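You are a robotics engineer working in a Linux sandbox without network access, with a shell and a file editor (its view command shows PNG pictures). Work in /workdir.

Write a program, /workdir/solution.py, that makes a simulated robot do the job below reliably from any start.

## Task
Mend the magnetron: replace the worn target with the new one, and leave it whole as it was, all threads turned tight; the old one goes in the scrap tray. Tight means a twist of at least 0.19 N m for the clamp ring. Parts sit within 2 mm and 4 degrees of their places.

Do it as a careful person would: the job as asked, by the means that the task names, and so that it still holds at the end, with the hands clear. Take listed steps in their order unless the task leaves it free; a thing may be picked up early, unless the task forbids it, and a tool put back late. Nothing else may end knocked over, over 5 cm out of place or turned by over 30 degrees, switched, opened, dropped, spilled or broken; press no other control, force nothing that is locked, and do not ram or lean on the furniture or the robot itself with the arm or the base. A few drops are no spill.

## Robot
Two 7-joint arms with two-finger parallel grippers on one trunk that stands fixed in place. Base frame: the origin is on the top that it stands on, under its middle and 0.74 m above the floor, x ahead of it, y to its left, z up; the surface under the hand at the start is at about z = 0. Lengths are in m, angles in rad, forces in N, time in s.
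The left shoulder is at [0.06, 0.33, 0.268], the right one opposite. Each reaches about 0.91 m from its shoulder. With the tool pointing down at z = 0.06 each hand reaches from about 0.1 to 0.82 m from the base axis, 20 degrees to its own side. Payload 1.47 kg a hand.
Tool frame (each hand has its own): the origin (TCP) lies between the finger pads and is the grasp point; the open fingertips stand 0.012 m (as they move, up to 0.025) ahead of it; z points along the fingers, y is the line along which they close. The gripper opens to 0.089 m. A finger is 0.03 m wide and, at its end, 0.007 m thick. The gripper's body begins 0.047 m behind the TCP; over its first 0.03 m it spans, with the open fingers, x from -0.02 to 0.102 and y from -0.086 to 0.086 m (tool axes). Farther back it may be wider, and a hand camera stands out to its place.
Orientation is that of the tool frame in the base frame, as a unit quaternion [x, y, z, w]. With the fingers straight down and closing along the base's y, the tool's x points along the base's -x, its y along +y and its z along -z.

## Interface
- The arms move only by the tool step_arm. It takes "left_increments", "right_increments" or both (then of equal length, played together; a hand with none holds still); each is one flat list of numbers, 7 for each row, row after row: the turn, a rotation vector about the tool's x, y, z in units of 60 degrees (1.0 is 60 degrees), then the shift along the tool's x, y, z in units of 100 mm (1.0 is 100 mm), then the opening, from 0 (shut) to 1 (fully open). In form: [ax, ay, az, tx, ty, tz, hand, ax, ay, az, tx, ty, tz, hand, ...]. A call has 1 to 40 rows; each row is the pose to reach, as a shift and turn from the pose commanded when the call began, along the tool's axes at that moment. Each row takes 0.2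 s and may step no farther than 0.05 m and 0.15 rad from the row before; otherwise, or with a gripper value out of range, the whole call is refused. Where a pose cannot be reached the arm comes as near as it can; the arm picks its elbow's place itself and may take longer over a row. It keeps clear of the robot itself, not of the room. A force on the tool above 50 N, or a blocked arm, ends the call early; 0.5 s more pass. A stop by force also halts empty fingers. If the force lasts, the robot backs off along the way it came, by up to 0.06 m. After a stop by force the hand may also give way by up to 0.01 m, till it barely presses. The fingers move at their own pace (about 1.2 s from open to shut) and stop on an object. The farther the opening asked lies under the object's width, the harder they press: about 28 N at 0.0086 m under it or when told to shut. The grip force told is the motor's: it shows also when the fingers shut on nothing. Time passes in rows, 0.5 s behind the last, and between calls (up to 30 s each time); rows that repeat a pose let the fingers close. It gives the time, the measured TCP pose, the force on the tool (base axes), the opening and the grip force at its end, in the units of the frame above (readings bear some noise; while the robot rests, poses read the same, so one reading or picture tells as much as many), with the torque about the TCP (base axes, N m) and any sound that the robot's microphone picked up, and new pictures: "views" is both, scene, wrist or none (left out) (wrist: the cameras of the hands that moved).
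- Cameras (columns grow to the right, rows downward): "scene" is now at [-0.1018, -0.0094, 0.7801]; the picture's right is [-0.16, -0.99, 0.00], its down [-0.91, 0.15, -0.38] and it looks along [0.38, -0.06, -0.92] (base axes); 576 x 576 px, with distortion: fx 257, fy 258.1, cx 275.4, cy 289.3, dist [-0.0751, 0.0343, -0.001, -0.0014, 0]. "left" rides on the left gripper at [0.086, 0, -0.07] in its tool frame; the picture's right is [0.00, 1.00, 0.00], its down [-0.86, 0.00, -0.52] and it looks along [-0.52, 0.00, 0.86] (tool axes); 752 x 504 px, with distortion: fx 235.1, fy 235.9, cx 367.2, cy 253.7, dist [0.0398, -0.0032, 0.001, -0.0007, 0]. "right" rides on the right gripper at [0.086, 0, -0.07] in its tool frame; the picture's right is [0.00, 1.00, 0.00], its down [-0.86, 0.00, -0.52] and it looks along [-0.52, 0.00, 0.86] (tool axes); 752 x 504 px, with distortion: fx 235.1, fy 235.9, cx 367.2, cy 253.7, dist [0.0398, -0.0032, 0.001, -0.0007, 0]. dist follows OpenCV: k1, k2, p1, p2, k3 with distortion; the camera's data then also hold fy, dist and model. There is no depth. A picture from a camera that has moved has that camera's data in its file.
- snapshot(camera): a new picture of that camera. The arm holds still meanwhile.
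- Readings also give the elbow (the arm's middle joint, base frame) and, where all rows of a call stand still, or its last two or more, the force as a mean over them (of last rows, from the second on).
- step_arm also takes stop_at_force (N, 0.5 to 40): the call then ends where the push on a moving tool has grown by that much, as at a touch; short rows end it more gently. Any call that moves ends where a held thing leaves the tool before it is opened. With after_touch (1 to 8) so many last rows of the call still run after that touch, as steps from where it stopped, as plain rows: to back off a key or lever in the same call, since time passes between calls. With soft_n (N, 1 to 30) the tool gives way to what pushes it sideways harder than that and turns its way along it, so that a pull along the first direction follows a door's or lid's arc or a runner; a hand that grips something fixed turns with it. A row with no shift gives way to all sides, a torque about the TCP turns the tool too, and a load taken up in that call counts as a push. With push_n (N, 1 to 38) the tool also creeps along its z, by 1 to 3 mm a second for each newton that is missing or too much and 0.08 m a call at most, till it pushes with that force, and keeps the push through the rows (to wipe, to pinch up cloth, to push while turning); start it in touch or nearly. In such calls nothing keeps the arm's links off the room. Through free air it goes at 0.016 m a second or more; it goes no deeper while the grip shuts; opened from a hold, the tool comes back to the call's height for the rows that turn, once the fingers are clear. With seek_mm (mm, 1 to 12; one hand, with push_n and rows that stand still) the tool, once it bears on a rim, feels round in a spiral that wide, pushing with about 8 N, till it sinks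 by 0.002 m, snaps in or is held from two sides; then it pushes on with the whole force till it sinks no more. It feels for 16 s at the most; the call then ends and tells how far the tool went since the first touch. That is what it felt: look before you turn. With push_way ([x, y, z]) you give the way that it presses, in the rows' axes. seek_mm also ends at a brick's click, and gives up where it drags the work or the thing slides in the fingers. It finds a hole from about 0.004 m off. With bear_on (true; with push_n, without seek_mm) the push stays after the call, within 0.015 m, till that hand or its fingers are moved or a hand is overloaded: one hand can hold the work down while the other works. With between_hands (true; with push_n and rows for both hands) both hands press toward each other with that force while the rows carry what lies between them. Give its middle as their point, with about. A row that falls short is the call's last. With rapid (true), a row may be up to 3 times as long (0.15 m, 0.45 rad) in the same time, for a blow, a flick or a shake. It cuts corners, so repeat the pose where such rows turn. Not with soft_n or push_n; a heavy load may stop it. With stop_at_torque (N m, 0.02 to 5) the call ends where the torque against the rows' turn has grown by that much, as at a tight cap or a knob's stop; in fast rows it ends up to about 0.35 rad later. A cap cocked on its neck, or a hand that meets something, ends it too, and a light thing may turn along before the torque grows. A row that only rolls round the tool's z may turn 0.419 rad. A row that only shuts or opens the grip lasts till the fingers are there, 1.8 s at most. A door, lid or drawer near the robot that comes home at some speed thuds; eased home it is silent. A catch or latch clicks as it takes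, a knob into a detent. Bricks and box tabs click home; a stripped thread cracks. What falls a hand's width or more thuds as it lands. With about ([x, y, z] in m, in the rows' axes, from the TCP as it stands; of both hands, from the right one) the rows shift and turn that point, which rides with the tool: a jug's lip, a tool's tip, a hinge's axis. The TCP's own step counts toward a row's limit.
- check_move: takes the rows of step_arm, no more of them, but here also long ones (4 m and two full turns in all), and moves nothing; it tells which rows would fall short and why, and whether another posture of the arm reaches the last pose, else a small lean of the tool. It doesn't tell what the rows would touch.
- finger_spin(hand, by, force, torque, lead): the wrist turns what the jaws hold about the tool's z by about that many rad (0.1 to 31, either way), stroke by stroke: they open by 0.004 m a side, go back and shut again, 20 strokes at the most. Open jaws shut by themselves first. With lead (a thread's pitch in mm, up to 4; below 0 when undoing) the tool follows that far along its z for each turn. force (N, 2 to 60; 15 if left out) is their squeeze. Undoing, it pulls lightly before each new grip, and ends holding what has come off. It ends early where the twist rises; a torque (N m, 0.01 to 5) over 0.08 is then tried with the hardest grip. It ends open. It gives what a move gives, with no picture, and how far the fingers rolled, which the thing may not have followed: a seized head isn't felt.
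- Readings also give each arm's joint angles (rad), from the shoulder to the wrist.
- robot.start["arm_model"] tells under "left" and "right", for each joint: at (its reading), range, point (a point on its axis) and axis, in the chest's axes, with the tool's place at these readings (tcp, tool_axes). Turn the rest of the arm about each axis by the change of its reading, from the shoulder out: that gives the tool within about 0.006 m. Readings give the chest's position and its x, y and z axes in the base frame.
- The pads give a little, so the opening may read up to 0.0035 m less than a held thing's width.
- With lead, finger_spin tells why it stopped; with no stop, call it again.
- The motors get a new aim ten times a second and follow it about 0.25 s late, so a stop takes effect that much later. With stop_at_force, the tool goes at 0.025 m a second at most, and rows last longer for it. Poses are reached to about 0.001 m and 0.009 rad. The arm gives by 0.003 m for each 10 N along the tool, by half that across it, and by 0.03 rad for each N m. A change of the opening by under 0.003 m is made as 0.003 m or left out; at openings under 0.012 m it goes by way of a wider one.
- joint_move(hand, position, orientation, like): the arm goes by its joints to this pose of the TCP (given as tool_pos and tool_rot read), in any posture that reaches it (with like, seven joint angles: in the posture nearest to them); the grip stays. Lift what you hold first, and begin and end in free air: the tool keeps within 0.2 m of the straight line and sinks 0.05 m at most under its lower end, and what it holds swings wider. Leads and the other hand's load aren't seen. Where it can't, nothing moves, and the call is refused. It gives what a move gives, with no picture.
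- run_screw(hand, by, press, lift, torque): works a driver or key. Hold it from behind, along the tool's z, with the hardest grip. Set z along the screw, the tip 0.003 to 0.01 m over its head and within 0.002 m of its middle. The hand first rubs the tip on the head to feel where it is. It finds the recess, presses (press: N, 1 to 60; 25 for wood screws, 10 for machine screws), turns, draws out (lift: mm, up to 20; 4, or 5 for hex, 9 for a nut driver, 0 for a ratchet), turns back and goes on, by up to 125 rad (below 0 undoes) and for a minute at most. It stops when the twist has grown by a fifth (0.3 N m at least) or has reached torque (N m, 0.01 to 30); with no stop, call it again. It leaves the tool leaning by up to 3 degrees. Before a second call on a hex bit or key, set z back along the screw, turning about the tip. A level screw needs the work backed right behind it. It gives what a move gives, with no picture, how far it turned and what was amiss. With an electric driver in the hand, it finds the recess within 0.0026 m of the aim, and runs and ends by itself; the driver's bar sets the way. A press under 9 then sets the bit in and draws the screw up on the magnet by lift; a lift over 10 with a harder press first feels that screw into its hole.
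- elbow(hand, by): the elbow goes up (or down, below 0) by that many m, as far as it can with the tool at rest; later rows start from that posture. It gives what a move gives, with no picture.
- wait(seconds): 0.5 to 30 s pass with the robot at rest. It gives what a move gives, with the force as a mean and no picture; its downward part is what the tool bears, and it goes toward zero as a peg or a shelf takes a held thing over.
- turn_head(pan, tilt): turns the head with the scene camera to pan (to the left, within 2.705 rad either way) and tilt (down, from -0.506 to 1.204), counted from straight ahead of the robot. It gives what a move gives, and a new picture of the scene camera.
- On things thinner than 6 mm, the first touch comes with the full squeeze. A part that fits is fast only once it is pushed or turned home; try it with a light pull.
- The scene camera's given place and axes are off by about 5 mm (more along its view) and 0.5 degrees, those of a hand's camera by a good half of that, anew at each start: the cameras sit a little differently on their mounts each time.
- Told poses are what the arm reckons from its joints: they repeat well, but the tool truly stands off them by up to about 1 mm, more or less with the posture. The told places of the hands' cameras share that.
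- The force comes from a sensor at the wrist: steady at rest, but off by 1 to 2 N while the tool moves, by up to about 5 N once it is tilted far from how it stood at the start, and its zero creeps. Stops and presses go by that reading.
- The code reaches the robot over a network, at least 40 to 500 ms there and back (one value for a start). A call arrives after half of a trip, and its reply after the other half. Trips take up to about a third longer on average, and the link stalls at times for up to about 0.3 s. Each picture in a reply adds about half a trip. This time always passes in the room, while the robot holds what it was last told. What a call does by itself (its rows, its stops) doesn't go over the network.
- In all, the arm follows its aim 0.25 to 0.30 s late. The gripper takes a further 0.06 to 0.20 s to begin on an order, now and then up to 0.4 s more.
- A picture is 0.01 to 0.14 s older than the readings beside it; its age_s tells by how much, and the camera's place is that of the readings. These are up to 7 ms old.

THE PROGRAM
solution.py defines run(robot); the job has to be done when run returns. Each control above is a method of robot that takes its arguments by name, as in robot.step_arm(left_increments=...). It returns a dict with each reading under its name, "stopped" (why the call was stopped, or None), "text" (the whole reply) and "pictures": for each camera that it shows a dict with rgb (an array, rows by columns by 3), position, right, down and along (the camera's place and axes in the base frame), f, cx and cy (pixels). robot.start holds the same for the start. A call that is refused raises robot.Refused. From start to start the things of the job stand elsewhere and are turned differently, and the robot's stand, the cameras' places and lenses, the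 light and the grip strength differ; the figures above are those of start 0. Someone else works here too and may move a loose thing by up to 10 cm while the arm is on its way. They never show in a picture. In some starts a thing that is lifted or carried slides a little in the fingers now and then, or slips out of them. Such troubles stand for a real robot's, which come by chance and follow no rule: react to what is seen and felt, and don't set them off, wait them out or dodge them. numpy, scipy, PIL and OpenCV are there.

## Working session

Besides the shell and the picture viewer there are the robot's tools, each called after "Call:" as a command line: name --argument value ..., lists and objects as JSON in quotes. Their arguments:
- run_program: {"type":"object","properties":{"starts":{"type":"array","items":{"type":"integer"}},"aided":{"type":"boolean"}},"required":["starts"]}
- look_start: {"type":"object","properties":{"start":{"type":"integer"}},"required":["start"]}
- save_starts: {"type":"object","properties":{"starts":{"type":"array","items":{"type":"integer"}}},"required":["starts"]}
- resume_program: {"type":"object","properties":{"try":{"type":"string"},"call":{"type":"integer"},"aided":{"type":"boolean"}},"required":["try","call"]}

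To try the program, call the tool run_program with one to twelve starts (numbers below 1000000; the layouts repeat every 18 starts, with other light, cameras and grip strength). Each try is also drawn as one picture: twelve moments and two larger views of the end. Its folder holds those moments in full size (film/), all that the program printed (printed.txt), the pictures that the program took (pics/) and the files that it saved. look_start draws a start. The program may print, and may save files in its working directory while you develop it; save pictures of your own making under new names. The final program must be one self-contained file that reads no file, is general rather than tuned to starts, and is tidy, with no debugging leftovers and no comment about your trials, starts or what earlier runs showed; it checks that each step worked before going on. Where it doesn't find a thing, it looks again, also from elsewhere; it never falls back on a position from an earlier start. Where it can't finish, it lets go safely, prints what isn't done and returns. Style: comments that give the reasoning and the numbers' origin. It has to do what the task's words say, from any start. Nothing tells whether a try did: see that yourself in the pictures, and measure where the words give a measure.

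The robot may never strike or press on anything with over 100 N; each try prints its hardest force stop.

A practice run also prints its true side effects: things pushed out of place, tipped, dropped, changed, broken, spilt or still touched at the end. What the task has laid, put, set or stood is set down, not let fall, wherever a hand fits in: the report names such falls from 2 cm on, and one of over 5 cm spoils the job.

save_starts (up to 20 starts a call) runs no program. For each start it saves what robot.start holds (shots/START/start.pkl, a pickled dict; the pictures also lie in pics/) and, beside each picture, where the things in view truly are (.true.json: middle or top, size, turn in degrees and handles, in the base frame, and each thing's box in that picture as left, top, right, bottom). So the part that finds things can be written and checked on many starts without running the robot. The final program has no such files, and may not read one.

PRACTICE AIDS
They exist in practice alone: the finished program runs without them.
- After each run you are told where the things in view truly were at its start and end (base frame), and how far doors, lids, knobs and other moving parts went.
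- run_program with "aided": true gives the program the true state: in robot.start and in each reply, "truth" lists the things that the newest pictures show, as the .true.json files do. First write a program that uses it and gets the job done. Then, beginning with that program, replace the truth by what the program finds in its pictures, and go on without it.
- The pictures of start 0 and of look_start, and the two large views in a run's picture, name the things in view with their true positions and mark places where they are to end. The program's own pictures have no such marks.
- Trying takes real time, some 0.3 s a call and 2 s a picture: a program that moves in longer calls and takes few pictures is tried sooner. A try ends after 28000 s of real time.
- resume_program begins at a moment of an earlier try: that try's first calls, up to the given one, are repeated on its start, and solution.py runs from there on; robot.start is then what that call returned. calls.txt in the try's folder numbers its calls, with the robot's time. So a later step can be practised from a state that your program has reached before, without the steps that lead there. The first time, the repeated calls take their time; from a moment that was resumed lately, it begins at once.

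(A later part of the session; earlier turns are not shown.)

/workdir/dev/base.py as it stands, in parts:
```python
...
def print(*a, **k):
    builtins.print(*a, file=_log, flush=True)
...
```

View /tmp/a.png

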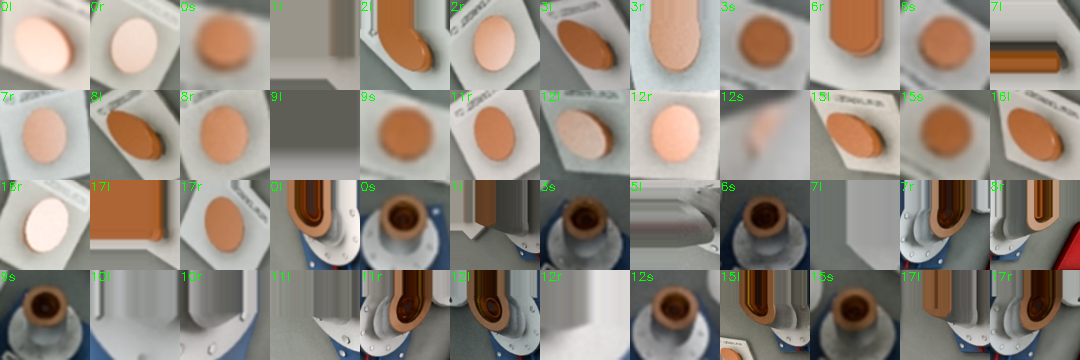

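```bash
cd /workdir; cat > dev/p1_view.py <<'EOF'
class View:
    """One picture with its camera: maps between pixels and the base frame."""

    def __init__(self, picture, mount=np.zeros(6)):
        self.told_place = np.array(picture["position"], float)
        self.told_axes = np.array([picture["right"], picture["down"], picture["along"]], float).T
        self.remount(mount)
        self.lens = np.array([[picture["f"], 0, picture["cx"]],
                              [0, picture.get("fy", picture["f"]), picture["cy"]], [0, 0, 1.0]])
        self.dist = np.array(picture.get("dist", np.zeros(5)), float)
        # Bench, wall and floor are all grey, so the median colour is the camera's cast.
        rgb = cv2.GaussianBlur(np.asarray(picture["rgb"], np.float32) / 255, (0, 0), 0.7)
        lit = rgb[(rgb.min(2) > 0.2) & (rgb.max(2) < 0.95) & (rgb.min(2) > 0.7 * rgb.max(2))]
        if len(lit):
            rgb = rgb / np.median(lit / lit[:, 1:2], axis=0).astype(np.float32)
        self.rgb = rgb

    def remount(self, mount):
        """Corrects the told camera pose by a shift and a turn in the camera's own axes."""
        self.place = self.told_place + self.told_axes @ mount[:3]
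        self.axes = self.told_axes @ turn(mount[3:])

    def pixels(self, points):
        """Pixels of base-frame points; what lies behind the lens falls far off the picture."""
        local = (np.asarray(points) - self.place) @ self.axes
        depth = np.maximum(local[..., 2], 1e-3)
        x, y = np.clip(local[..., 0] / depth, -2, 2), np.clip(local[..., 1] / depth, -2, 2)
        k1, k2, p1, p2, k3 = self.dist
        r2 = x * x + y * y
        gain = 1 + r2 * (k1 + r2 * (k2 + r2 * k3))
        u = x * gain + 2 * p1 * x * y + p2 * (r2 + 2 * x * x)
        v = y * gain + p1 * (r2 + 2 * y * y) + 2 * p2 * x * y
        uv = np.stack([u * self.lens[0, 0] + self.lens[0, 2], v * self.lens[1, 1] + self.lens[1, 2]], -1)
        return np.where(local[..., 2:] > 1e-3, uv, -1e4)

    def sights(self, pixels):
        """Directions of pixels in the camera's axes."""
        flat = cv2.undistortPoints(np.array(pixels, float).reshape(-1, 1, 2), self.lens, self.dist)
        return np.c_[flat.reshape(-1, 2), np.ones(len(flat))]

    def at_height(self, pixels, z):
        """Where the pixels' rays meet the level z."""
        rays = self.sights(pixels) @ self.axes.T
        return self.place + rays * ((z - self.place[2]) / np.minimum(rays[:, 2], -1e-3))[:, None]

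    def sample(self, image, points):
        """Values of an image of this view at base-frame points; NaN outside of it."""
        uv = self.pixels(points)
        flat = uv.reshape(-1, 2).astype(np.float32)
        grid = np.resize(flat, (-(-len(flat) // 1024), 1024, 2))
        values = cv2.remap(image, grid, None, cv2.INTER_LINEAR, borderValue=(np.nan,) * 4)
        return values.reshape((-1,) + image.shape[2:])[:len(flat)].reshape(uv.shape[:-1] + image.shape[2:])
EOF
cat > dev/off.py <<'EOF'
import numpy as np, cv2, json, pickle, glob
np.set_printoptions(precision=4, suppress=True, linewidth=200)
def load(path):
    d=json.load(open(path.replace('.png','.json'))); d['rgb']=cv2.imread(path)[:,:,::-1].copy(); return d
def turn(v): return cv2.Rodrigues(np.asarray(v,float))[0]
EOF
cat dev/off.py dev/p1_view.py > /tmp/t.py; cat >> /tmp/t.py <<'EOF'
def ortho(v,c,z,half,res):
    g=np.arange(-half,half,res); X,Y=np.meshgrid(c[0]-g,c[1]-g,indexing='ij')
    return np.nan_to_num(v.sample(v.rgb,np.stack([X,Y,X*0+z],-1)))
T=[]
v=View(load('runs/002_start0/pics/009_left.png'))
T.append(ortho(v,(0.15,-0.1),0.008,0.1,0.0005))
T.append(ortho(v,(0.15,-0.1),0.055,0.1,0.0005))
T.append(ortho(v,(0.15,-0.1),0.135,0.04,0.0002))
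v=View(load('runs/003_start0/pics/055_left.png'))
T.append(ortho(v,(0.15,-0.1),0.130,0.04,0.0002))
v=View(load('runs/006_start0/pics/153_left.png'))
T.append(ortho(v,(0.15,-0.1),0.120,0.04,0.0002))
v=View(load('runs/006_start0/pics/129_left.png'))
T.append(ortho(v,(0.15,-0.1),0.128,0.04,0.0002))
v=View(load('runs/006_start0/pics/163_left.png'))
T.append(ortho(v,(0.27,-0.215),0.006,0.06,0.0003))
v=View(load('shots/0/pics/000_scene.png'))
T.append(ortho(v,(0.25,0),0.0,0.4,0.002))
T=[cv2.resize(t,(400,400)) for t in T]
for t in T:
    for k in range(0,400,50): t[k,::4]=(0,1,0); t[::4,k]=(0,1,0)
cv2.imwrite('/tmp/a.png',np.clip(np.vstack([np.hstack(T[:4]),np.hstack(T[4:])])*255,0,255)[:,:,::-1])
# leaflet corners, start 0: top corners from two views
def tri(obs):
    A=np.zeros((3,3));b=np.zeros(3)
    for v,uv in obs:
        d=(v.sights([uv])@v.axes.T)[0]; d/=np.linalg.norm(d); Q=np.eye(3)-np.outer(d,d); A+=Q;b+=Q@v.place
    return np.linalg.solve(A,b)
s=View(load('shots/0/pics/000_scene.png')); l=View(load('shots/0/pics/000_left.png'))
print('foot',s.at_height([[190,257],[308,240]],0), l.at_height([[457,189],[247,207]],0))
print('top',s.at_height([[157,150],[304,139]],0.265))
EOF
python3 /tmp/t.py
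```

```text
foot [[ 0.385   0.2146  0.    ]
 [ 0.3872 -0.2062  0.    ]] [[ 0.3669  0.2041  0.    ]
 [ 0.4037 -0.2276  0.    ]]
top [[ 0.5928  0.2262  0.265 ]
 [ 0.5667 -0.2024  0.265 ]][ WARN:0@1.025] global loadsave.cpp:1063 imwrite_ Unsupported depth image for selected encoder is fallbacked to CV_8U.
```

View /tmp/a.png

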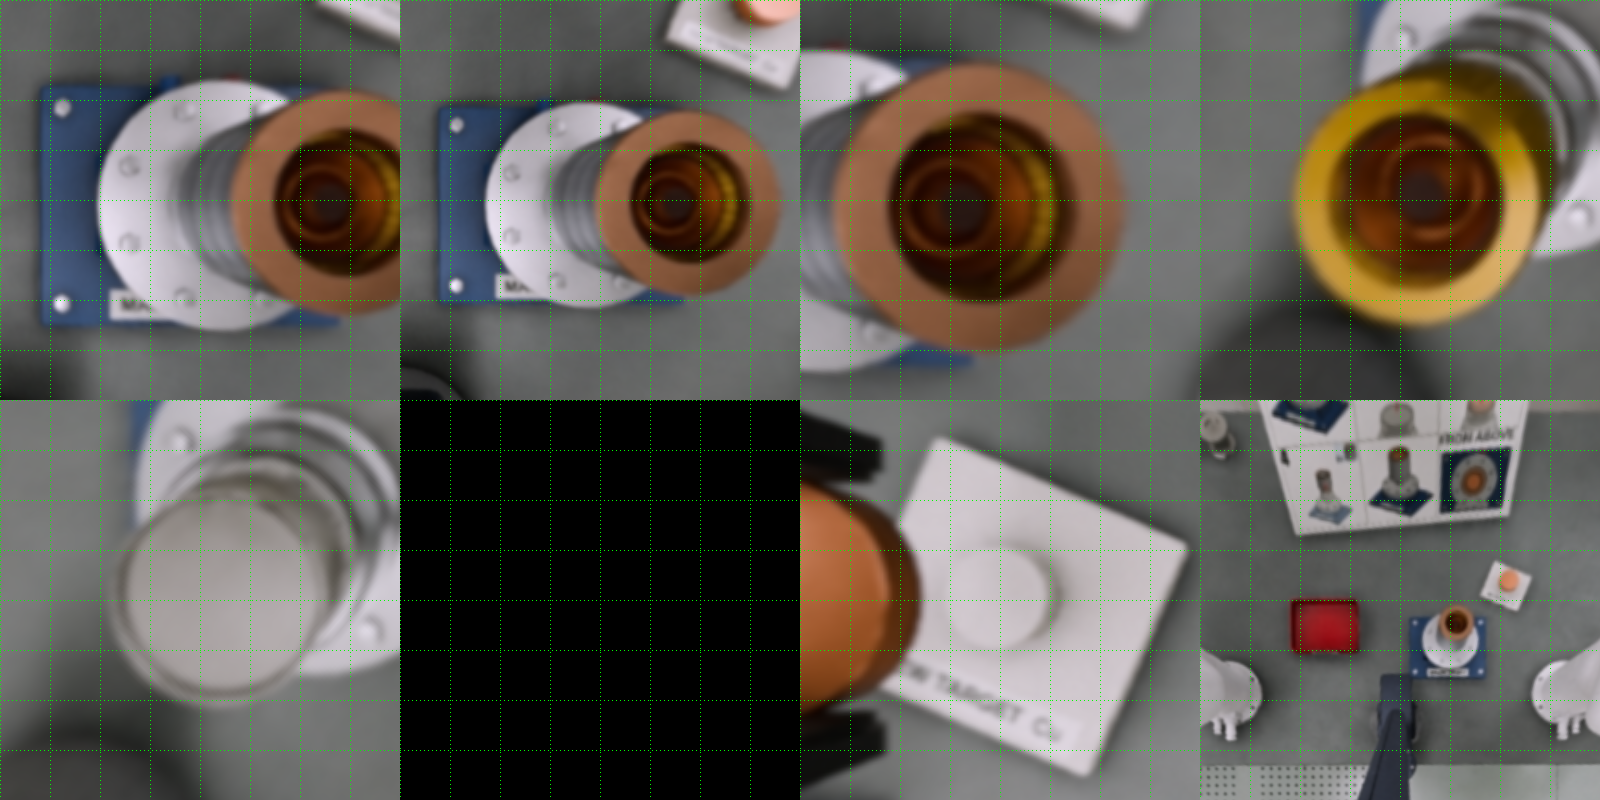

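```bash
cd /workdir; cat > dev/p0_head.py <<'EOF'
"""Replaces the worn sputter target of a magnetron.

The leaflet on the bench gives the build: a target lies in the cathode's pocket, a clamp ring is
screwed over it, and a ground shield is pushed on till it clicks. So the shield is pulled off, the
ring unscrewed, the targets swapped, and all is put back in reverse.

The arm farther from the magnetron does the fine work, as it has room to turn its wrist there. The
other arm stays turned away and comes out only to carry a target to or from a place that the first
can't reach. Lengths are in m, angles in rad, forces in N, all in the base frame.
"""
from collections import namedtuple
from dataclasses import dataclass, field

import cv2
import numpy as np
from scipy.optimize import least_squares
from scipy.spatial.transform import Rotation

UP = np.array([0.0, 0.0, 1.0])


class Trouble(Exception):
    """A step didn't work."""


class Lost(Trouble):
    """The part is not in the fingers, or not where it was thought to be."""


@dataclass(eq=False)
class Part:
    """One of the four round parts. Its place is the middle of its upper face."""
    name: str
    radius: float
    hole: float       # radius of the opening in its upper face; 0 for a disc
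    height: float
    tips: float       # how far above its underside the fingertips end when they grip it
    seat: float       # height of its upper face on the magnetron
    hues: tuple       # of its upper face, in degrees
    colour: float     # least saturation of that face
    light: tuple      # brightness of that face, as a multiple of the bench's
    place: np.ndarray = None
    axis: np.ndarray = field(default_factory=UP.copy)
    mounted: bool = True


def make_parts():
    """Sizes and colours as measured on the parts.

    The pocket is 2 mm deep, so the fingertips stay 3.5 mm above a target's underside. Fresh copper
    mirrors the lamps and may look nearly white; the worn target is tarnished dark.
    """
    return (Part("shield", 0.029, 0.019, 0.050, 0.020, 0.135, (8, 36), 0.12, (0.5, 9)),
            Part("ring", 0.0245, 0.0178, 0.018, 0.003, 0.130, (31, 62), 0.25, (0.3, 9)),
            Part("worn target", 0.019, 0.0, 0.010, 0.0035, 0.128, (0, 36), 0.25, (0, 1.25)),
            Part("new target", 0.019, 0.0, 0.010, 0.0035, 0.128, (2, 40), 0.05, (0.9, 9),
                 mounted=False))


def turn(vector):
    return cv2.Rodrigues(np.asarray(vector, float))[0]


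def heading(angle):
    return np.array([np.cos(angle), np.sin(angle), 0.0])


def apart(a, b):
    """Distance as seen from above."""
    return np.linalg.norm((np.asarray(a) - b)[..., :2], axis=-1)


def level(point, z):
    return np.array([point[0], point[1], z])


def circle(count):
    return np.array([heading(a) for a in np.linspace(0, 2 * np.pi, count, endpoint=False)])


def square(half, step):
    """A level grid of offsets, as rows by columns by 3."""
    ticks = np.arange(-round(half / step), round(half / step) + 1) * step
    x, y = np.meshgrid(ticks, ticks, indexing="ij")
    return np.stack([x, y, 0 * x], -1)


EOF
python3 - <<'EOF'
s=open('/workdir/dev/p1_view.py').read()
s=s.replace("""        self.rgb = rgb
""","""        self.lab = cv2.cvtColor(np.clip(rgb, 0, 1), cv2.COLOR_RGB2Lab)
        self.hue, self.colour, value = cv2.split(cv2.cvtColor(rgb, cv2.COLOR_RGB2HSV))
        # Brightness is counted against the bench, the commonest grey in front of the robot.
        bench = square(0.2, 0.01) * [0.6, 2.0, 0] + [0.24, 0.0, 0.0]
        seen = self.sample(np.dstack([value, self.colour]), bench).reshape(-1, 2)
        greys = seen[(seen[:, 1] < 0.15) & (seen[:, 0] > 0.15), 0]
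        self.light = value / (np.percentile(greys, 40) if len(greys) > 30 else np.median(value))
""")
s=s.replace("class View:","# ---------------------------------------------------------------- seeing\n\nclass View:")
s+='''
    def looks_like(self, part):
        """Mask of the pixels that have the colour of the part's upper face."""
        return np.float32((self.hue >= part.hues[0]) & (self.hue <= part.hues[1])
                          & (self.colour > part.colour)
                          & (self.light > part.light[0]) & (self.light < part.light[1]))

    def bench(self):
        """Mask of bare bench, shaded or lit."""
        return np.float32((self.colour < 0.2) & (self.light > 0.45) & (self.light < 1.35))

    def grain(self, point):
        """The width of a pixel at that point."""
        return np.linalg.norm(point - self.place) / self.lens[0, 0]


'''
open('/workdir/dev/p1_view.py','w').write(s)
EOF
cat > dev/p2_find.py <<'EOF'
def best_box(view, image, middle, reach, z, angles, kernel):
    """Slides and turns a kernel (cells of 4 mm) over the picture, flattened onto the level z."""
    best = (-np.inf, None, None)
    for angle in angles:
        cells = level(middle, z) + square(reach, 0.004) @ turn(angle * UP).T
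        flat = np.nan_to_num(view.sample(image, cells))
        score = cv2.filter2D(flat, -1, kernel, borderType=cv2.BORDER_CONSTANT)
        at = np.unravel_index(np.argmax(score), score.shape)
        if score[at] > best[0]:
            best = (float(score[at]), level(cells[at], 0.0), angle)
    return best


def see_tray(view, near, reach):
    """Score, middle and heading of the red 100 x 130 mm tray. What hides it counts as neither."""
    red = ((view.hue > 335) | (view.hue < 9)) & (view.colour > 0.45)
    return best_box(view, np.float32(red) - view.bench(), near, reach + 0.08, 0.016,
                    np.radians(np.arange(-90, 90, 10)), np.full((25, 33), 1 / (25 * 33), np.float32))


def see_leaflet(view):
    """Score, middle and heading of the leaflet's foot: 420 mm of white with bench before it.

    Bench beside its ends tells it from the foot of the wall.
    """
    kernel = np.zeros((13, 125), np.float32)
    kernel[7:10, 10:-10] = 1 / (3 * 105)
    kernel[:5, 10:-10] = -1 / (5 * 105)
    kernel[5:9, :7] = kernel[5:9, -7:] = -0.5 / (4 * 14)
    white = np.float32((view.light > 1.35) & (view.colour < 0.3))
    score, foot, angle = best_box(view, white - view.bench(), [0.3, 0.0], 0.64, 0.0,
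                                  np.radians(np.arange(-44, 45, 2)), kernel)
    return score / 2.5, foot, angle


def match_face(view, part, near, reach, heights):
    """Slides the part's upper face over the picture; gives the best score and its place.

    The score is the edge along the whole outline, times the share of the face in the part's colour.
    """
    ways, mask = circle(32), view.looks_like(part)
    inner = part.hole or 0.4 * part.radius
    face = np.concatenate([ways * (inner + f * (part.radius - inner)) for f in (0.35, 0.7)])
    best = (0.0, near)
    for z in heights:
        middle = view.place + (near - view.place) * (z - view.place[2]) / (near[2] - view.place[2])
        grain = view.grain(middle)
        places = middle + square(reach, max(0.9 * grain, reach / 14)).reshape(-1, 1, 3)
        gap, edges = max(1.3 * grain, reach / 14), []
        for radius in filter(None, (part.radius, part.hole)):
            step = (view.sample(view.lab, places + ways * (radius + gap))
                    - view.sample(view.lab, places + ways * (radius - gap)))
            # The root makes a faint but whole outline count for more than a sharp piece of one.
            edges.append(np.sqrt(np.minimum(np.linalg.norm(np.nan_to_num(step), axis=-1), 30) / 30))
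        score = np.mean(edges, axis=(0, 2)) * np.nan_to_num(view.sample(mask, places + face)).mean(1)
        if score.max() > best[0]:
            best = (float(score.max()), places[np.argmax(score), 0])
    return best


def candidates(view, part, heights):
    """(score, place) for each patch of the part's colour that lies over the bench."""
    mask = np.uint8((view.looks_like(part) > 0) & (view.colour > 0.14))
    count, _, stats, middles = cv2.connectedComponentsWithStats(mask)
    found = []
    for k in range(1, count):
        place = view.at_height([middles[k]], heights[0])[0]
        share = stats[k, cv2.CC_STAT_AREA] * view.grain(place) ** 2 / (np.pi * part.radius ** 2)
        if 0.12 < share < 8 and -0.15 < place[0] < 0.65 and abs(place[1]) < 0.85:
            found.append(match_face(view, part, place, part.radius, heights))
    return found


def face_axes(axis):
    across = np.cross(axis, [0.0, 1.0, 0.0])
    across /= np.linalg.norm(across)
    return np.array([across, np.cross(axis, across), axis])


def outline(view, place, axis, radius, window):
    """Pixels of the strongest edges within so many pixels of a circle of the upper face."""
    ways = circle(72) @ face_axes(axis)
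    offsets = np.arange(-window, window + 0.01, 0.25) * view.grain(place)
    profile = view.sample(view.lab, place + ways[:, None] * (radius + offsets)[:, None])
    edge = np.linalg.norm(np.nan_to_num(profile[:, 4:] - profile[:, :-4]), axis=-1)
    points = []
    for way, strength in zip(ways, edge):
        k = np.argmax(strength)
        if 0 < k < len(strength) - 1 and strength[k] > 1.5:
            before, peak, after = strength[k - 1:k + 2]
            shift = 0.5 * (before - after) / min(before - 2 * peak + after, -1e-6)
            points.append(place + way * (radius + offsets[k + 2] + shift * (offsets[1] - offsets[0])))
    return view.pixels(np.reshape(points, (-1, 3)))


Fit = namedtuple("Fit", "place axis share mount")


def fit_face(views, part, starts, height=None, mount=None):
    """Fits the upper face to its outline in one or more views, each with its own first guess.

    The known radius gives the distance; a known height replaces that. Given a mount, the camera's
    mounting error is fitted as well, which takes views from different sides. The share tells how
    much of the outline lies on the fit, in the worst view.
    """
    radii = list(filter(None, (part.radius, part.hole)))
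    edges = []
    for view, start in zip(views, starts):
        own = np.r_[start, 0.0, 0.0]
        for window in (4.0, 3.0, 2.5):
            sights = [view.sights(pixels) if len(pixels) else np.zeros((0, 3)) for pixels in
                      (outline(view, own[:3], tilted(own), radius, window) for radius in radii)]
            own = least_squares(lambda x: np.r_[misses(view, sights, radii, x), x[3:5] / 0.1,
                                                (x[:3] - start) / 0.02],
                                own, loss="cauchy", x_scale=0.01).x
        edges.append(sights)

    def residuals(x):
        rows = [x[3:5] / 0.1, [] if height is None else [(x[2] - height) / 1e-6]]
        if mount is not None:
            # The mount is told to about 3 mm and 0.3 degrees. The outline's points don't err
            # independently, so this knowledge weighs as much as several of them.
            rows.append(x[5:] / ([0.003] * 3 + [0.005] * 3))
            for view in views:
                view.remount(x[5:])
        return np.concatenate(rows + [misses(v, s, radii, x) for v, s in zip(views, edges)])

    first = np.r_[own[:2], own[2] if height is None else height, own[3:], [] if mount is None else mount]
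    rough = least_squares(residuals, first, loss="soft_l1", x_scale=0.01).x
    x = least_squares(residuals, rough, loss="cauchy", x_scale=0.01).x
    residuals(x)
    share = min(np.sum(np.abs(misses(v, s, radii, x)) < 2) / (72 * len(radii))
                for v, s in zip(views, edges))
    return Fit(x[:3], tilted(x), share, x[5:])


def tilted(x):
    """The face's normal from the two slopes in a fit's unknowns."""
    return np.r_[x[3:5], 1.0] / np.sqrt(1 + x[3] ** 2 + x[4] ** 2)


def misses(view, sights, radii, x):
    """How far the outline's rays miss the face's circles, in units of their 0.4 pixel scatter."""
    place, axis, rows = x[:3], tilted(x), []
    for sight, radius in zip(sights, radii):
        rays = sight @ view.axes.T
        hits = view.place + rays * ((place - view.place) @ axis / (rays @ axis))[:, None]
        rows.append((np.linalg.norm(hits - place, axis=1) - radius) / (0.4 * view.grain(place)))
    return np.concatenate(rows)


EOF
cat dev/p0_head.py dev/off.py dev/p1_view.py dev/p2_find.py > /tmp/v.py; cp /tmp/v.py /tmp/t.py; cat >> /tmp/t.py <<'EOF'
import time
sh,ring,worn,new=make_parts()
for s in range(18):
    T={}
    for c in ['scene','left','right']:
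        for t in json.load(open(f'shots/{s}/pics/000_{c}.true.json'))['things']: T[t['name']]=t
    out=[]; t0=time.time()
    for c in ['scene','left','right']:
        v=View(load(f'shots/{s}/pics/000_{c}.png'))
        sc,f,a=see_leaflet(v); L=T['leaflet']; ta=np.radians(L['yaw']+90); tf=np.array(L['centre'])-heading(ta)*0.0965
        o='%s L%.2f/%d/%d'%(c[0],sc,apart(f,tf)*1000,np.degrees(a-ta))
        sc,m,a=see_tray(v,[0.25,0],0.6); o+=' T%.2f/%d'%(sc,apart(m,np.array(T['scrap']['top'] if 'scrap' in T else T['scrap tray']['centre']))*1000)
        for p,n,h in ((sh,'ground shield',0.135),(new,'new target',0.028)):
            C=[k for k in sorted(candidates(v,p,[h]),key=lambda k:-k[0]) if (k[1]-tf)@heading(ta)<0][:2]
            o+=' '+n[0].upper()+','.join('%.2f/%d'%(k[0],apart(k[1],np.array(T[n]['centre']))*1000) for k in C)
        out.append(o)
    print(s,' | '.join(out),'%.0fs'%(time.time()-t0))
EOF
python3 /tmp/t.py
```

```text
0 s L0.98/14/0 T1.00/8 G0.90/6,0.41/237 N0.92/7,0.42/113 | l L0.93/6/0 T1.00/8 G0.26/7,0.09/125 N0.48/10,0.36/155 | r L0.91/13/0 T0.43/12 G N0.19/6 3s
1 s L0.67/98/-3 T0.00/1032 G0.85/4,0.33/213 N1.00/6,0.26/185 | l L0.84/17/0 T1.00/5 G0.04/46 N0.07/51 | r L0.71/10/0 T0.03/1197 G N 3s
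2 s L0.98/11/0 T0.98/8 G0.90/8,0.40/273 N0.41/139,0.20/461 | l L0.89/10/0 T0.40/0 G0.11/128 N0.63/2 | r L0.90/3/0 T0.48/16 G0.10/209 N0.83/3 3s
3 s L0.81/10/0 T0.00/825 G0.77/1,0.33/186 N1.00/5,0.16/219 | l L0.89/393/43 T0.66/8 G0.15/125 N0.96/6 | r L0.61/584/7 T0.28/12 G0.06/206 N0.47/5 3s
4 s L0.74/435/-32 T0.00/996 G0.81/10,0.41/251 N1.00/11,0.19/279 | l L0.73/8/0 T0.01/1106 G N | r L0.72/2/0 T0.45/12 G N0.09/524 3s
5 s L0.84/418/-56 T0.18/25 G0.87/2,0.37/221 N1.00/2,0.32/274 | l L0.97/6/0 T1.00/4 G0.23/195 N0.16/426,0.09/428 | r L0.72/583/-14 T0.01/871 G N 3s
6 s L0.64/91/-4 T0.00/1064 G0.85/3,0.32/198 N0.96/0,0.26/273 | l L0.80/7/0 T0.08/0 G N | r L0.75/3/0 T0.23/16 G0.17/218,0.02/256 N0.08/21 3s
7 s L0.65/368/-2 T0.00/1010 G0.75/5,0.32/172 N0.98/6,0.17/186 | l L0.91/7/0 T0.81/5 G0.24/172,0.02/77 N0.06/31 | r L0.73/614/6 T1.00/4 G0.27/3,0.10/156 N0.77/1,0.30/224 3s
8 s L0.99/22/0 T1.00/8 G0.89/10,0.41/281 N0.38/194,0.14/530 | l L0.89/5/0 T0.62/5 G0.16/171 N0.99/10 | r L0.87/3/0 T0.87/16 G0.11/247,0.10/7 N0.90/2,0.24/318 3s
9 s L0.76/601/11 T0.00/960 G0.89/10,0.31/147 N1.00/7,0.27/168 | l L0.80/29/-1 T0.56/0 G N | r L0.79/654/11 T0.23/20 G N 3s
10 s L0.95/24/-1 T1.00/16 G0.88/13,0.40/333 N0.64/15,0.36/245 | l L0.72/8/-1 T0.80/8 G0.23/292 N | r L0.72/1/1 T0.78/15 G0.19/330 N0.09/509 3s
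11 s L0.81/19/-1 T0.00/546 G0.81/7,0.39/172 N0.91/7,0.28/282 | l L0.83/4/-1 T0.62/4 G N | r L0.74/9/0 T1.00/4 G0.41/1,0.12/235 N1.00/1,0.33/278 3s
12 s L0.95/12/0 T0.99/8 G0.87/6,0.37/233 N0.41/128,0.28/15 | l L0.93/8/-2 T1.00/4 G0.40/2,0.26/234 N0.80/4,0.39/160 | r L0.90/5/0 T0.61/8 G0.10/188 N0.77/4 3s
13 s L0.67/337/-23 T0.00/1104 G0.70/6,0.41/196 N1.00/6 | l L0.83/5/-1 T0.38/8 G N0.09/464 | r L0.67/7/0 T0.56/11 G N0.09/461 3s
14 s L0.91/10/0 T0.00/1162 G0.81/4,0.35/198 N0.97/4,0.20/259 | l L0.92/7/0 T0.42/8 G N | r L0.61/10/0 T0.43/4 G N 3s
15 s L0.67/551/18 T0.00/982 G0.81/7,0.30/128 N0.99/7,0.27/232 | l L0.86/374/54 T0.76/4 G0.22/145,0.20/0 N0.93/4,0.26/164 | r L0.54/627/16 T0.01/1170 G N 3s
16 s L0.99/5/0 T1.00/8 G0.89/6,0.45/306 N0.48/16,0.42/236 | l L0.89/3/0 T0.62/4 G0.15/183 N0.99/6 | r L0.89/3/0 T0.01/934 G N0.18/15 3s
17 s L0.77/11/0 T0.00/599 G0.81/10,0.45/227 N0.99/9,0.21/245 | l L0.83/7/0 T0.71/5 G0.07/40,0.04/108 N0.13/153,0.12/23 | r L0.76/4/0 T1.00/0 G0.36/1,0.11/203 N0.99/1,0.28/260 3s
```

```bash
cd /workdir && ls . dev runs && wc -l dev/*.py && cat dev/p0_head.py dev/p1_view.py
```

```text
.:
dev
pics
runs
shots
solution.py
start0

dev:
base.py
crops.py
e1.py
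e10.py
e2.py
e3.py
e4.py
e5.py
e6.py
e7.py
e8.py
e9.py
kin0.py
mont.py
off.py
p0_head.py
p1_view.py
p2_find.py

runs:
002_start0
003_start0
004_start0
005_start0
006_start0
007_start0
008_start0
009_start0
009_start1
009_start10
009_start2
009_start20
009_start21
009_start22
009_start23
010_start1
011_start10
   81 dev/base.py
   15 dev/crops.py
   16 dev/e1.py
   29 dev/e10.py
   39 dev/e2.py
   14 dev/e3.py
   19 dev/e4.py
   34 dev/e5.py
   45 dev/e6.py
   14 dev/e7.py
   34 dev/e8.py
   28 dev/e9.py
   29 dev/kin0.py
   16 dev/mont.py
    5 dev/off.py
   87 dev/p0_head.py
   76 dev/p1_view.py
  151 dev/p2_find.py
  732 total
"""Replaces the worn sputter target of a magnetron.

The leaflet on the bench gives the build: a target lies in the cathode's pocket, a clamp ring is
screwed over it, and a ground shield is pushed on till it clicks. So the shield is pulled off, the
ring unscrewed, the targets swapped, and all is put back in reverse.

The arm farther from the magnetron does the fine work, as it has room to turn its wrist there. The
other arm stays turned away and comes out only to carry a target to or from a place that the first
can't reach. Lengths are in m, angles in rad, forces in N, all in the base frame.
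"""
from collections import namedtuple
from dataclasses import dataclass, field

import cv2
import numpy as np
from scipy.optimize import least_squares
from scipy.spatial.transform import Rotation

UP = np.array([0.0, 0.0, 1.0])


class Trouble(Exception):
    """A step didn't work."""


class Lost(Trouble):
    """The part is not in the fingers, or not where it was thought to be."""


@dataclass(eq=False)
class Part:
    """One of the four round parts. Its place is the middle of its upper face."""
    name: str
    radius: float
    hole: float       # radius of the opening in its upper face; 0 for a disc
    height: float
    tips: float       # how far above its underside the fingertips end when they grip it
    seat: float       # height of its upper face on the magnetron
    hues: tuple       # of its upper face, in degrees
    colour: float     # least saturation of that face
    light: tuple      # brightness of that face, as a multiple of the bench's
    place: np.ndarray = None
    axis: np.ndarray = field(default_factory=UP.copy)
    mounted: bool = True


def make_parts():
    """Sizes and colours as measured on the parts.

    The pocket is 2 mm deep, so the fingertips stay 3.5 mm above a target's underside. Fresh copper
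    mirrors the lamps and may look nearly white; the worn target is tarnished dark.
    """
    return (Part("shield", 0.029, 0.019, 0.050, 0.020, 0.135, (8, 36), 0.12, (0.5, 9)),
            Part("ring", 0.0245, 0.0178, 0.018, 0.003, 0.130, (31, 62), 0.25, (0.3, 9)),
            Part("worn target", 0.019, 0.0, 0.010, 0.0035, 0.128, (0, 36), 0.25, (0, 1.25)),
            Part("new target", 0.019, 0.0, 0.010, 0.0035, 0.128, (2, 40), 0.05, (0.9, 9),
                 mounted=False))


def turn(vector):
    return cv2.Rodrigues(np.asarray(vector, float))[0]


def heading(angle):
    return np.array([np.cos(angle), np.sin(angle), 0.0])


def apart(a, b):
    """Distance as seen from above."""
    return np.linalg.norm((np.asarray(a) - b)[..., :2], axis=-1)


def level(point, z):
    return np.array([point[0], point[1], z])


def circle(count):
    return np.array([heading(a) for a in np.linspace(0, 2 * np.pi, count, endpoint=False)])


def square(half, step):
    """A level grid of offsets, as rows by columns by 3."""
    ticks = np.arange(-round(half / step), round(half / step) + 1) * step
    x, y = np.meshgrid(ticks, ticks, indexing="ij")
    return np.stack([x, y, 0 * x], -1)


# ---------------------------------------------------------------- seeing

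class View:
    """One picture with its camera: maps between pixels and the base frame."""

    def __init__(self, picture, mount=np.zeros(6)):
        self.told_place = np.array(picture["position"], float)
        self.told_axes = np.array([picture["right"], picture["down"], picture["along"]], float).T
        self.remount(mount)
        self.lens = np.array([[picture["f"], 0, picture["cx"]],
                              [0, picture.get("fy", picture["f"]), picture["cy"]], [0, 0, 1.0]])
        self.dist = np.array(picture.get("dist", np.zeros(5)), float)
        # Bench, wall and floor are all grey, so the median colour is the camera's cast.
        rgb = cv2.GaussianBlur(np.asarray(picture["rgb"], np.float32) / 255, (0, 0), 0.7)
        lit = rgb[(rgb.min(2) > 0.2) & (rgb.max(2) < 0.95) & (rgb.min(2) > 0.7 * rgb.max(2))]
        if len(lit):
            rgb = rgb / np.median(lit / lit[:, 1:2], axis=0).astype(np.float32)
        self.lab = cv2.cvtColor(np.clip(rgb, 0, 1), cv2.COLOR_RGB2Lab)
        self.hue, self.colour, value = cv2.split(cv2.cvtColor(rgb, cv2.COLOR_RGB2HSV))
        # Brightness is counted against the bench, the commonest grey in front of the robot.
        bench = square(0.2, 0.01) * [0.6, 2.0, 0] + [0.24, 0.0, 0.0]
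        seen = self.sample(np.dstack([value, self.colour]), bench).reshape(-1, 2)
        greys = seen[(seen[:, 1] < 0.15) & (seen[:, 0] > 0.15), 0]
        self.light = value / (np.percentile(greys, 40) if len(greys) > 30 else np.median(value))

    def remount(self, mount):
        """Corrects the told camera pose by a shift and a turn in the camera's own axes."""
        self.place = self.told_place + self.told_axes @ mount[:3]
        self.axes = self.told_axes @ turn(mount[3:])

    def pixels(self, points):
        """Pixels of base-frame points; what lies behind the lens falls far off the picture."""
        local = (np.asarray(points) - self.place) @ self.axes
        depth = np.maximum(local[..., 2], 1e-3)
        x, y = np.clip(local[..., 0] / depth, -2, 2), np.clip(local[..., 1] / depth, -2, 2)
        k1, k2, p1, p2, k3 = self.dist
        r2 = x * x + y * y
        gain = 1 + r2 * (k1 + r2 * (k2 + r2 * k3))
        u = x * gain + 2 * p1 * x * y + p2 * (r2 + 2 * x * x)
        v = y * gain + p1 * (r2 + 2 * y * y) + 2 * p2 * x * y
        uv = np.stack([u * self.lens[0, 0] + self.lens[0, 2], v * self.lens[1, 1] + self.lens[1, 2]], -1)
        return np.where(local[..., 2:] > 1e-3, uv, -1e4)

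    def sights(self, pixels):
        """Directions of pixels in the camera's axes."""
        flat = cv2.undistortPoints(np.array(pixels, float).reshape(-1, 1, 2), self.lens, self.dist)
        return np.c_[flat.reshape(-1, 2), np.ones(len(flat))]

    def at_height(self, pixels, z):
        """Where the pixels' rays meet the level z."""
        rays = self.sights(pixels) @ self.axes.T
        return self.place + rays * ((z - self.place[2]) / np.minimum(rays[:, 2], -1e-3))[:, None]

    def sample(self, image, points):
        """Values of an image of this view at base-frame points; NaN outside of it."""
        uv = self.pixels(points)
        flat = uv.reshape(-1, 2).astype(np.float32)
        grid = np.resize(flat, (-(-len(flat) // 1024), 1024, 2))
        values = cv2.remap(image, grid, None, cv2.INTER_LINEAR, borderValue=(np.nan,) * 4)
        return values.reshape((-1,) + image.shape[2:])[:len(flat)].reshape(uv.shape[:-1] + image.shape[2:])

    def looks_like(self, part):
        """Mask of the pixels that have the colour of the part's upper face."""
        return np.float32((self.hue >= part.hues[0]) & (self.hue <= part.hues[1])
                          & (self.colour > part.colour)
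                          & (self.light > part.light[0]) & (self.light < part.light[1]))

    def bench(self):
        """Mask of bare bench, shaded or lit."""
        return np.float32((self.colour < 0.2) & (self.light > 0.45) & (self.light < 1.35))

    def grain(self, point):
        """The width of a pixel at that point."""
        return np.linalg.norm(point - self.place) / self.lens[0, 0]
```

```bash
cd /workdir && cat dev/p2_find.py dev/off.py dev/mont.py
```

```text
def best_box(view, image, middle, reach, z, angles, kernel):
    """Slides and turns a kernel (cells of 4 mm) over the picture, flattened onto the level z."""
    best = (-np.inf, None, None)
    for angle in angles:
        cells = level(middle, z) + square(reach, 0.004) @ turn(angle * UP).T
        flat = np.nan_to_num(view.sample(image, cells))
        score = cv2.filter2D(flat, -1, kernel, borderType=cv2.BORDER_CONSTANT)
        at = np.unravel_index(np.argmax(score), score.shape)
        if score[at] > best[0]:
            best = (float(score[at]), level(cells[at], 0.0), angle)
    return best


def see_tray(view, near, reach):
    """Score, middle and heading of the red 100 x 130 mm tray. What hides it counts as neither."""
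    red = ((view.hue > 335) | (view.hue < 9)) & (view.colour > 0.45)
    return best_box(view, np.float32(red) - view.bench(), near, reach + 0.08, 0.016,
                    np.radians(np.arange(-90, 90, 10)), np.full((25, 33), 1 / (25 * 33), np.float32))


def see_leaflet(view):
    """Score, middle and heading of the leaflet's foot: 420 mm of white with bench before it.

    Bench beside its ends tells it from the foot of the wall.
    """
    kernel = np.zeros((13, 125), np.float32)
    kernel[7:10, 10:-10] = 1 / (3 * 105)
    kernel[:5, 10:-10] = -1 / (5 * 105)
    kernel[5:9, :7] = kernel[5:9, -7:] = -0.5 / (4 * 14)
    white = np.float32((view.light > 1.35) & (view.colour < 0.3))
    score, foot, angle = best_box(view, white - view.bench(), [0.3, 0.0], 0.64, 0.0,
                                  np.radians(np.arange(-44, 45, 2)), kernel)
    return score / 2.5, foot, angle


def match_face(view, part, near, reach, heights):
    """Slides the part's upper face over the picture; gives the best score and its place.

    The score is the edge along the whole outline, times the share of the face in the part's colour.
    """
    ways, mask = circle(32), view.looks_like(part)
    inner = part.hole or 0.4 * part.radius
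    face = np.concatenate([ways * (inner + f * (part.radius - inner)) for f in (0.35, 0.7)])
    best = (0.0, near)
    for z in heights:
        middle = view.place + (near - view.place) * (z - view.place[2]) / (near[2] - view.place[2])
        grain = view.grain(middle)
        places = middle + square(reach, max(0.9 * grain, reach / 14)).reshape(-1, 1, 3)
        gap, edges = max(1.3 * grain, reach / 14), []
        for radius in filter(None, (part.radius, part.hole)):
            step = (view.sample(view.lab, places + ways * (radius + gap))
                    - view.sample(view.lab, places + ways * (radius - gap)))
            # The root makes a faint but whole outline count for more than a sharp piece of one.
            edges.append(np.sqrt(np.minimum(np.linalg.norm(np.nan_to_num(step), axis=-1), 30) / 30))
        score = np.mean(edges, axis=(0, 2)) * np.nan_to_num(view.sample(mask, places + face)).mean(1)
        if score.max() > best[0]:
            best = (float(score.max()), places[np.argmax(score), 0])
    return best


def candidates(view, part, heights):
    """(score, place) for each patch of the part's colour that lies over the bench."""
    mask = np.uint8((view.looks_like(part) > 0) & (view.colour > 0.14))
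    count, _, stats, middles = cv2.connectedComponentsWithStats(mask)
    found = []
    for k in range(1, count):
        place = view.at_height([middles[k]], heights[0])[0]
        share = stats[k, cv2.CC_STAT_AREA] * view.grain(place) ** 2 / (np.pi * part.radius ** 2)
        if 0.12 < share < 8 and -0.15 < place[0] < 0.65 and abs(place[1]) < 0.85:
            found.append(match_face(view, part, place, part.radius, heights))
    return found


def face_axes(axis):
    across = np.cross(axis, [0.0, 1.0, 0.0])
    across /= np.linalg.norm(across)
    return np.array([across, np.cross(axis, across), axis])


def outline(view, place, axis, radius, window):
    """Pixels of the strongest edges within so many pixels of a circle of the upper face."""
    ways = circle(72) @ face_axes(axis)
    offsets = np.arange(-window, window + 0.01, 0.25) * view.grain(place)
    profile = view.sample(view.lab, place + ways[:, None] * (radius + offsets)[:, None])
    edge = np.linalg.norm(np.nan_to_num(profile[:, 4:] - profile[:, :-4]), axis=-1)
    points = []
    for way, strength in zip(ways, edge):
        k = np.argmax(strength)
        if 0 < k < len(strength) - 1 and strength[k] > 1.5:
            before, peak, after = strength[k - 1:k + 2]
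            shift = 0.5 * (before - after) / min(before - 2 * peak + after, -1e-6)
            points.append(place + way * (radius + offsets[k + 2] + shift * (offsets[1] - offsets[0])))
    return view.pixels(np.reshape(points, (-1, 3)))


Fit = namedtuple("Fit", "place axis share mount")


def fit_face(views, part, starts, height=None, mount=None):
    """Fits the upper face to its outline in one or more views, each with its own first guess.

    The known radius gives the distance; a known height replaces that. Given a mount, the camera's
    mounting error is fitted as well, which takes views from different sides. The share tells how
    much of the outline lies on the fit, in the worst view.
    """
    radii = list(filter(None, (part.radius, part.hole)))
    edges = []
    for view, start in zip(views, starts):
        own = np.r_[start, 0.0, 0.0]
        for window in (4.0, 3.0, 2.5):
            sights = [view.sights(pixels) if len(pixels) else np.zeros((0, 3)) for pixels in
                      (outline(view, own[:3], tilted(own), radius, window) for radius in radii)]
            own = least_squares(lambda x: np.r_[misses(view, sights, radii, x), x[3:5] / 0.1,
                                                (x[:3] - start) / 0.02],
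                                own, loss="cauchy", x_scale=0.01).x
        edges.append(sights)

    def residuals(x):
        rows = [x[3:5] / 0.1, [] if height is None else [(x[2] - height) / 1e-6]]
        if mount is not None:
            # The mount is told to about 3 mm and 0.3 degrees. The outline's points don't err
            # independently, so this knowledge weighs as much as several of them.
            rows.append(x[5:] / ([0.003] * 3 + [0.005] * 3))
            for view in views:
                view.remount(x[5:])
        return np.concatenate(rows + [misses(v, s, radii, x) for v, s in zip(views, edges)])

    first = np.r_[own[:2], own[2] if height is None else height, own[3:], [] if mount is None else mount]
    rough = least_squares(residuals, first, loss="soft_l1", x_scale=0.01).x
    x = least_squares(residuals, rough, loss="cauchy", x_scale=0.01).x
    residuals(x)
    share = min(np.sum(np.abs(misses(v, s, radii, x)) < 2) / (72 * len(radii))
                for v, s in zip(views, edges))
    return Fit(x[:3], tilted(x), share, x[5:])


def tilted(x):
    """The face's normal from the two slopes in a fit's unknowns."""
    return np.r_[x[3:5], 1.0] / np.sqrt(1 + x[3] ** 2 + x[4] ** 2)


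def misses(view, sights, radii, x):
    """How far the outline's rays miss the face's circles, in units of their 0.4 pixel scatter."""
    place, axis, rows = x[:3], tilted(x), []
    for sight, radius in zip(sights, radii):
        rays = sight @ view.axes.T
        hits = view.place + rays * ((place - view.place) @ axis / (rays @ axis))[:, None]
        rows.append((np.linalg.norm(hits - place, axis=1) - radius) / (0.4 * view.grain(place)))
    return np.concatenate(rows)


import numpy as np, cv2, json, pickle, glob
np.set_printoptions(precision=4, suppress=True, linewidth=200)
def load(path):
    d=json.load(open(path.replace('.png','.json'))); d['rgb']=cv2.imread(path)[:,:,::-1].copy(); return d
def turn(v): return cv2.Rodrigues(np.asarray(v,float))[0]
import sys, cv2, numpy as np
# mont.py out cols scale file[:x0,y0,x1,y1][:r] ...
out, cols, sc = sys.argv[1], int(sys.argv[2]), float(sys.argv[3])
ims=[]
for a in sys.argv[4:]:
    parts=a.split(':'); im=cv2.imread(parts[0])
    for p in parts[1:]:
        if p=='r': im=im[::-1,::-1]
        else:
            x0,y0,x1,y1=map(int,p.split(',')); im=im[y0:y1,x0:x1]
    ims.append(cv2.resize(np.ascontiguousarray(im),None,fx=sc,fy=sc,interpolation=cv2.INTER_CUBIC if sc>1 else cv2.INTER_AREA))
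h=max(i.shape[0] for i in ims); w=max(i.shape[1] for i in ims)
rows=(len(ims)+cols-1)//cols
W=np.zeros((rows*h,cols*w,3),np.uint8)
for k,i in enumerate(ims): W[k//cols*h:k//cols*h+i.shape[0],k%cols*w:k%cols*w+i.shape[1]]=i
cv2.imwrite(out,W)
```

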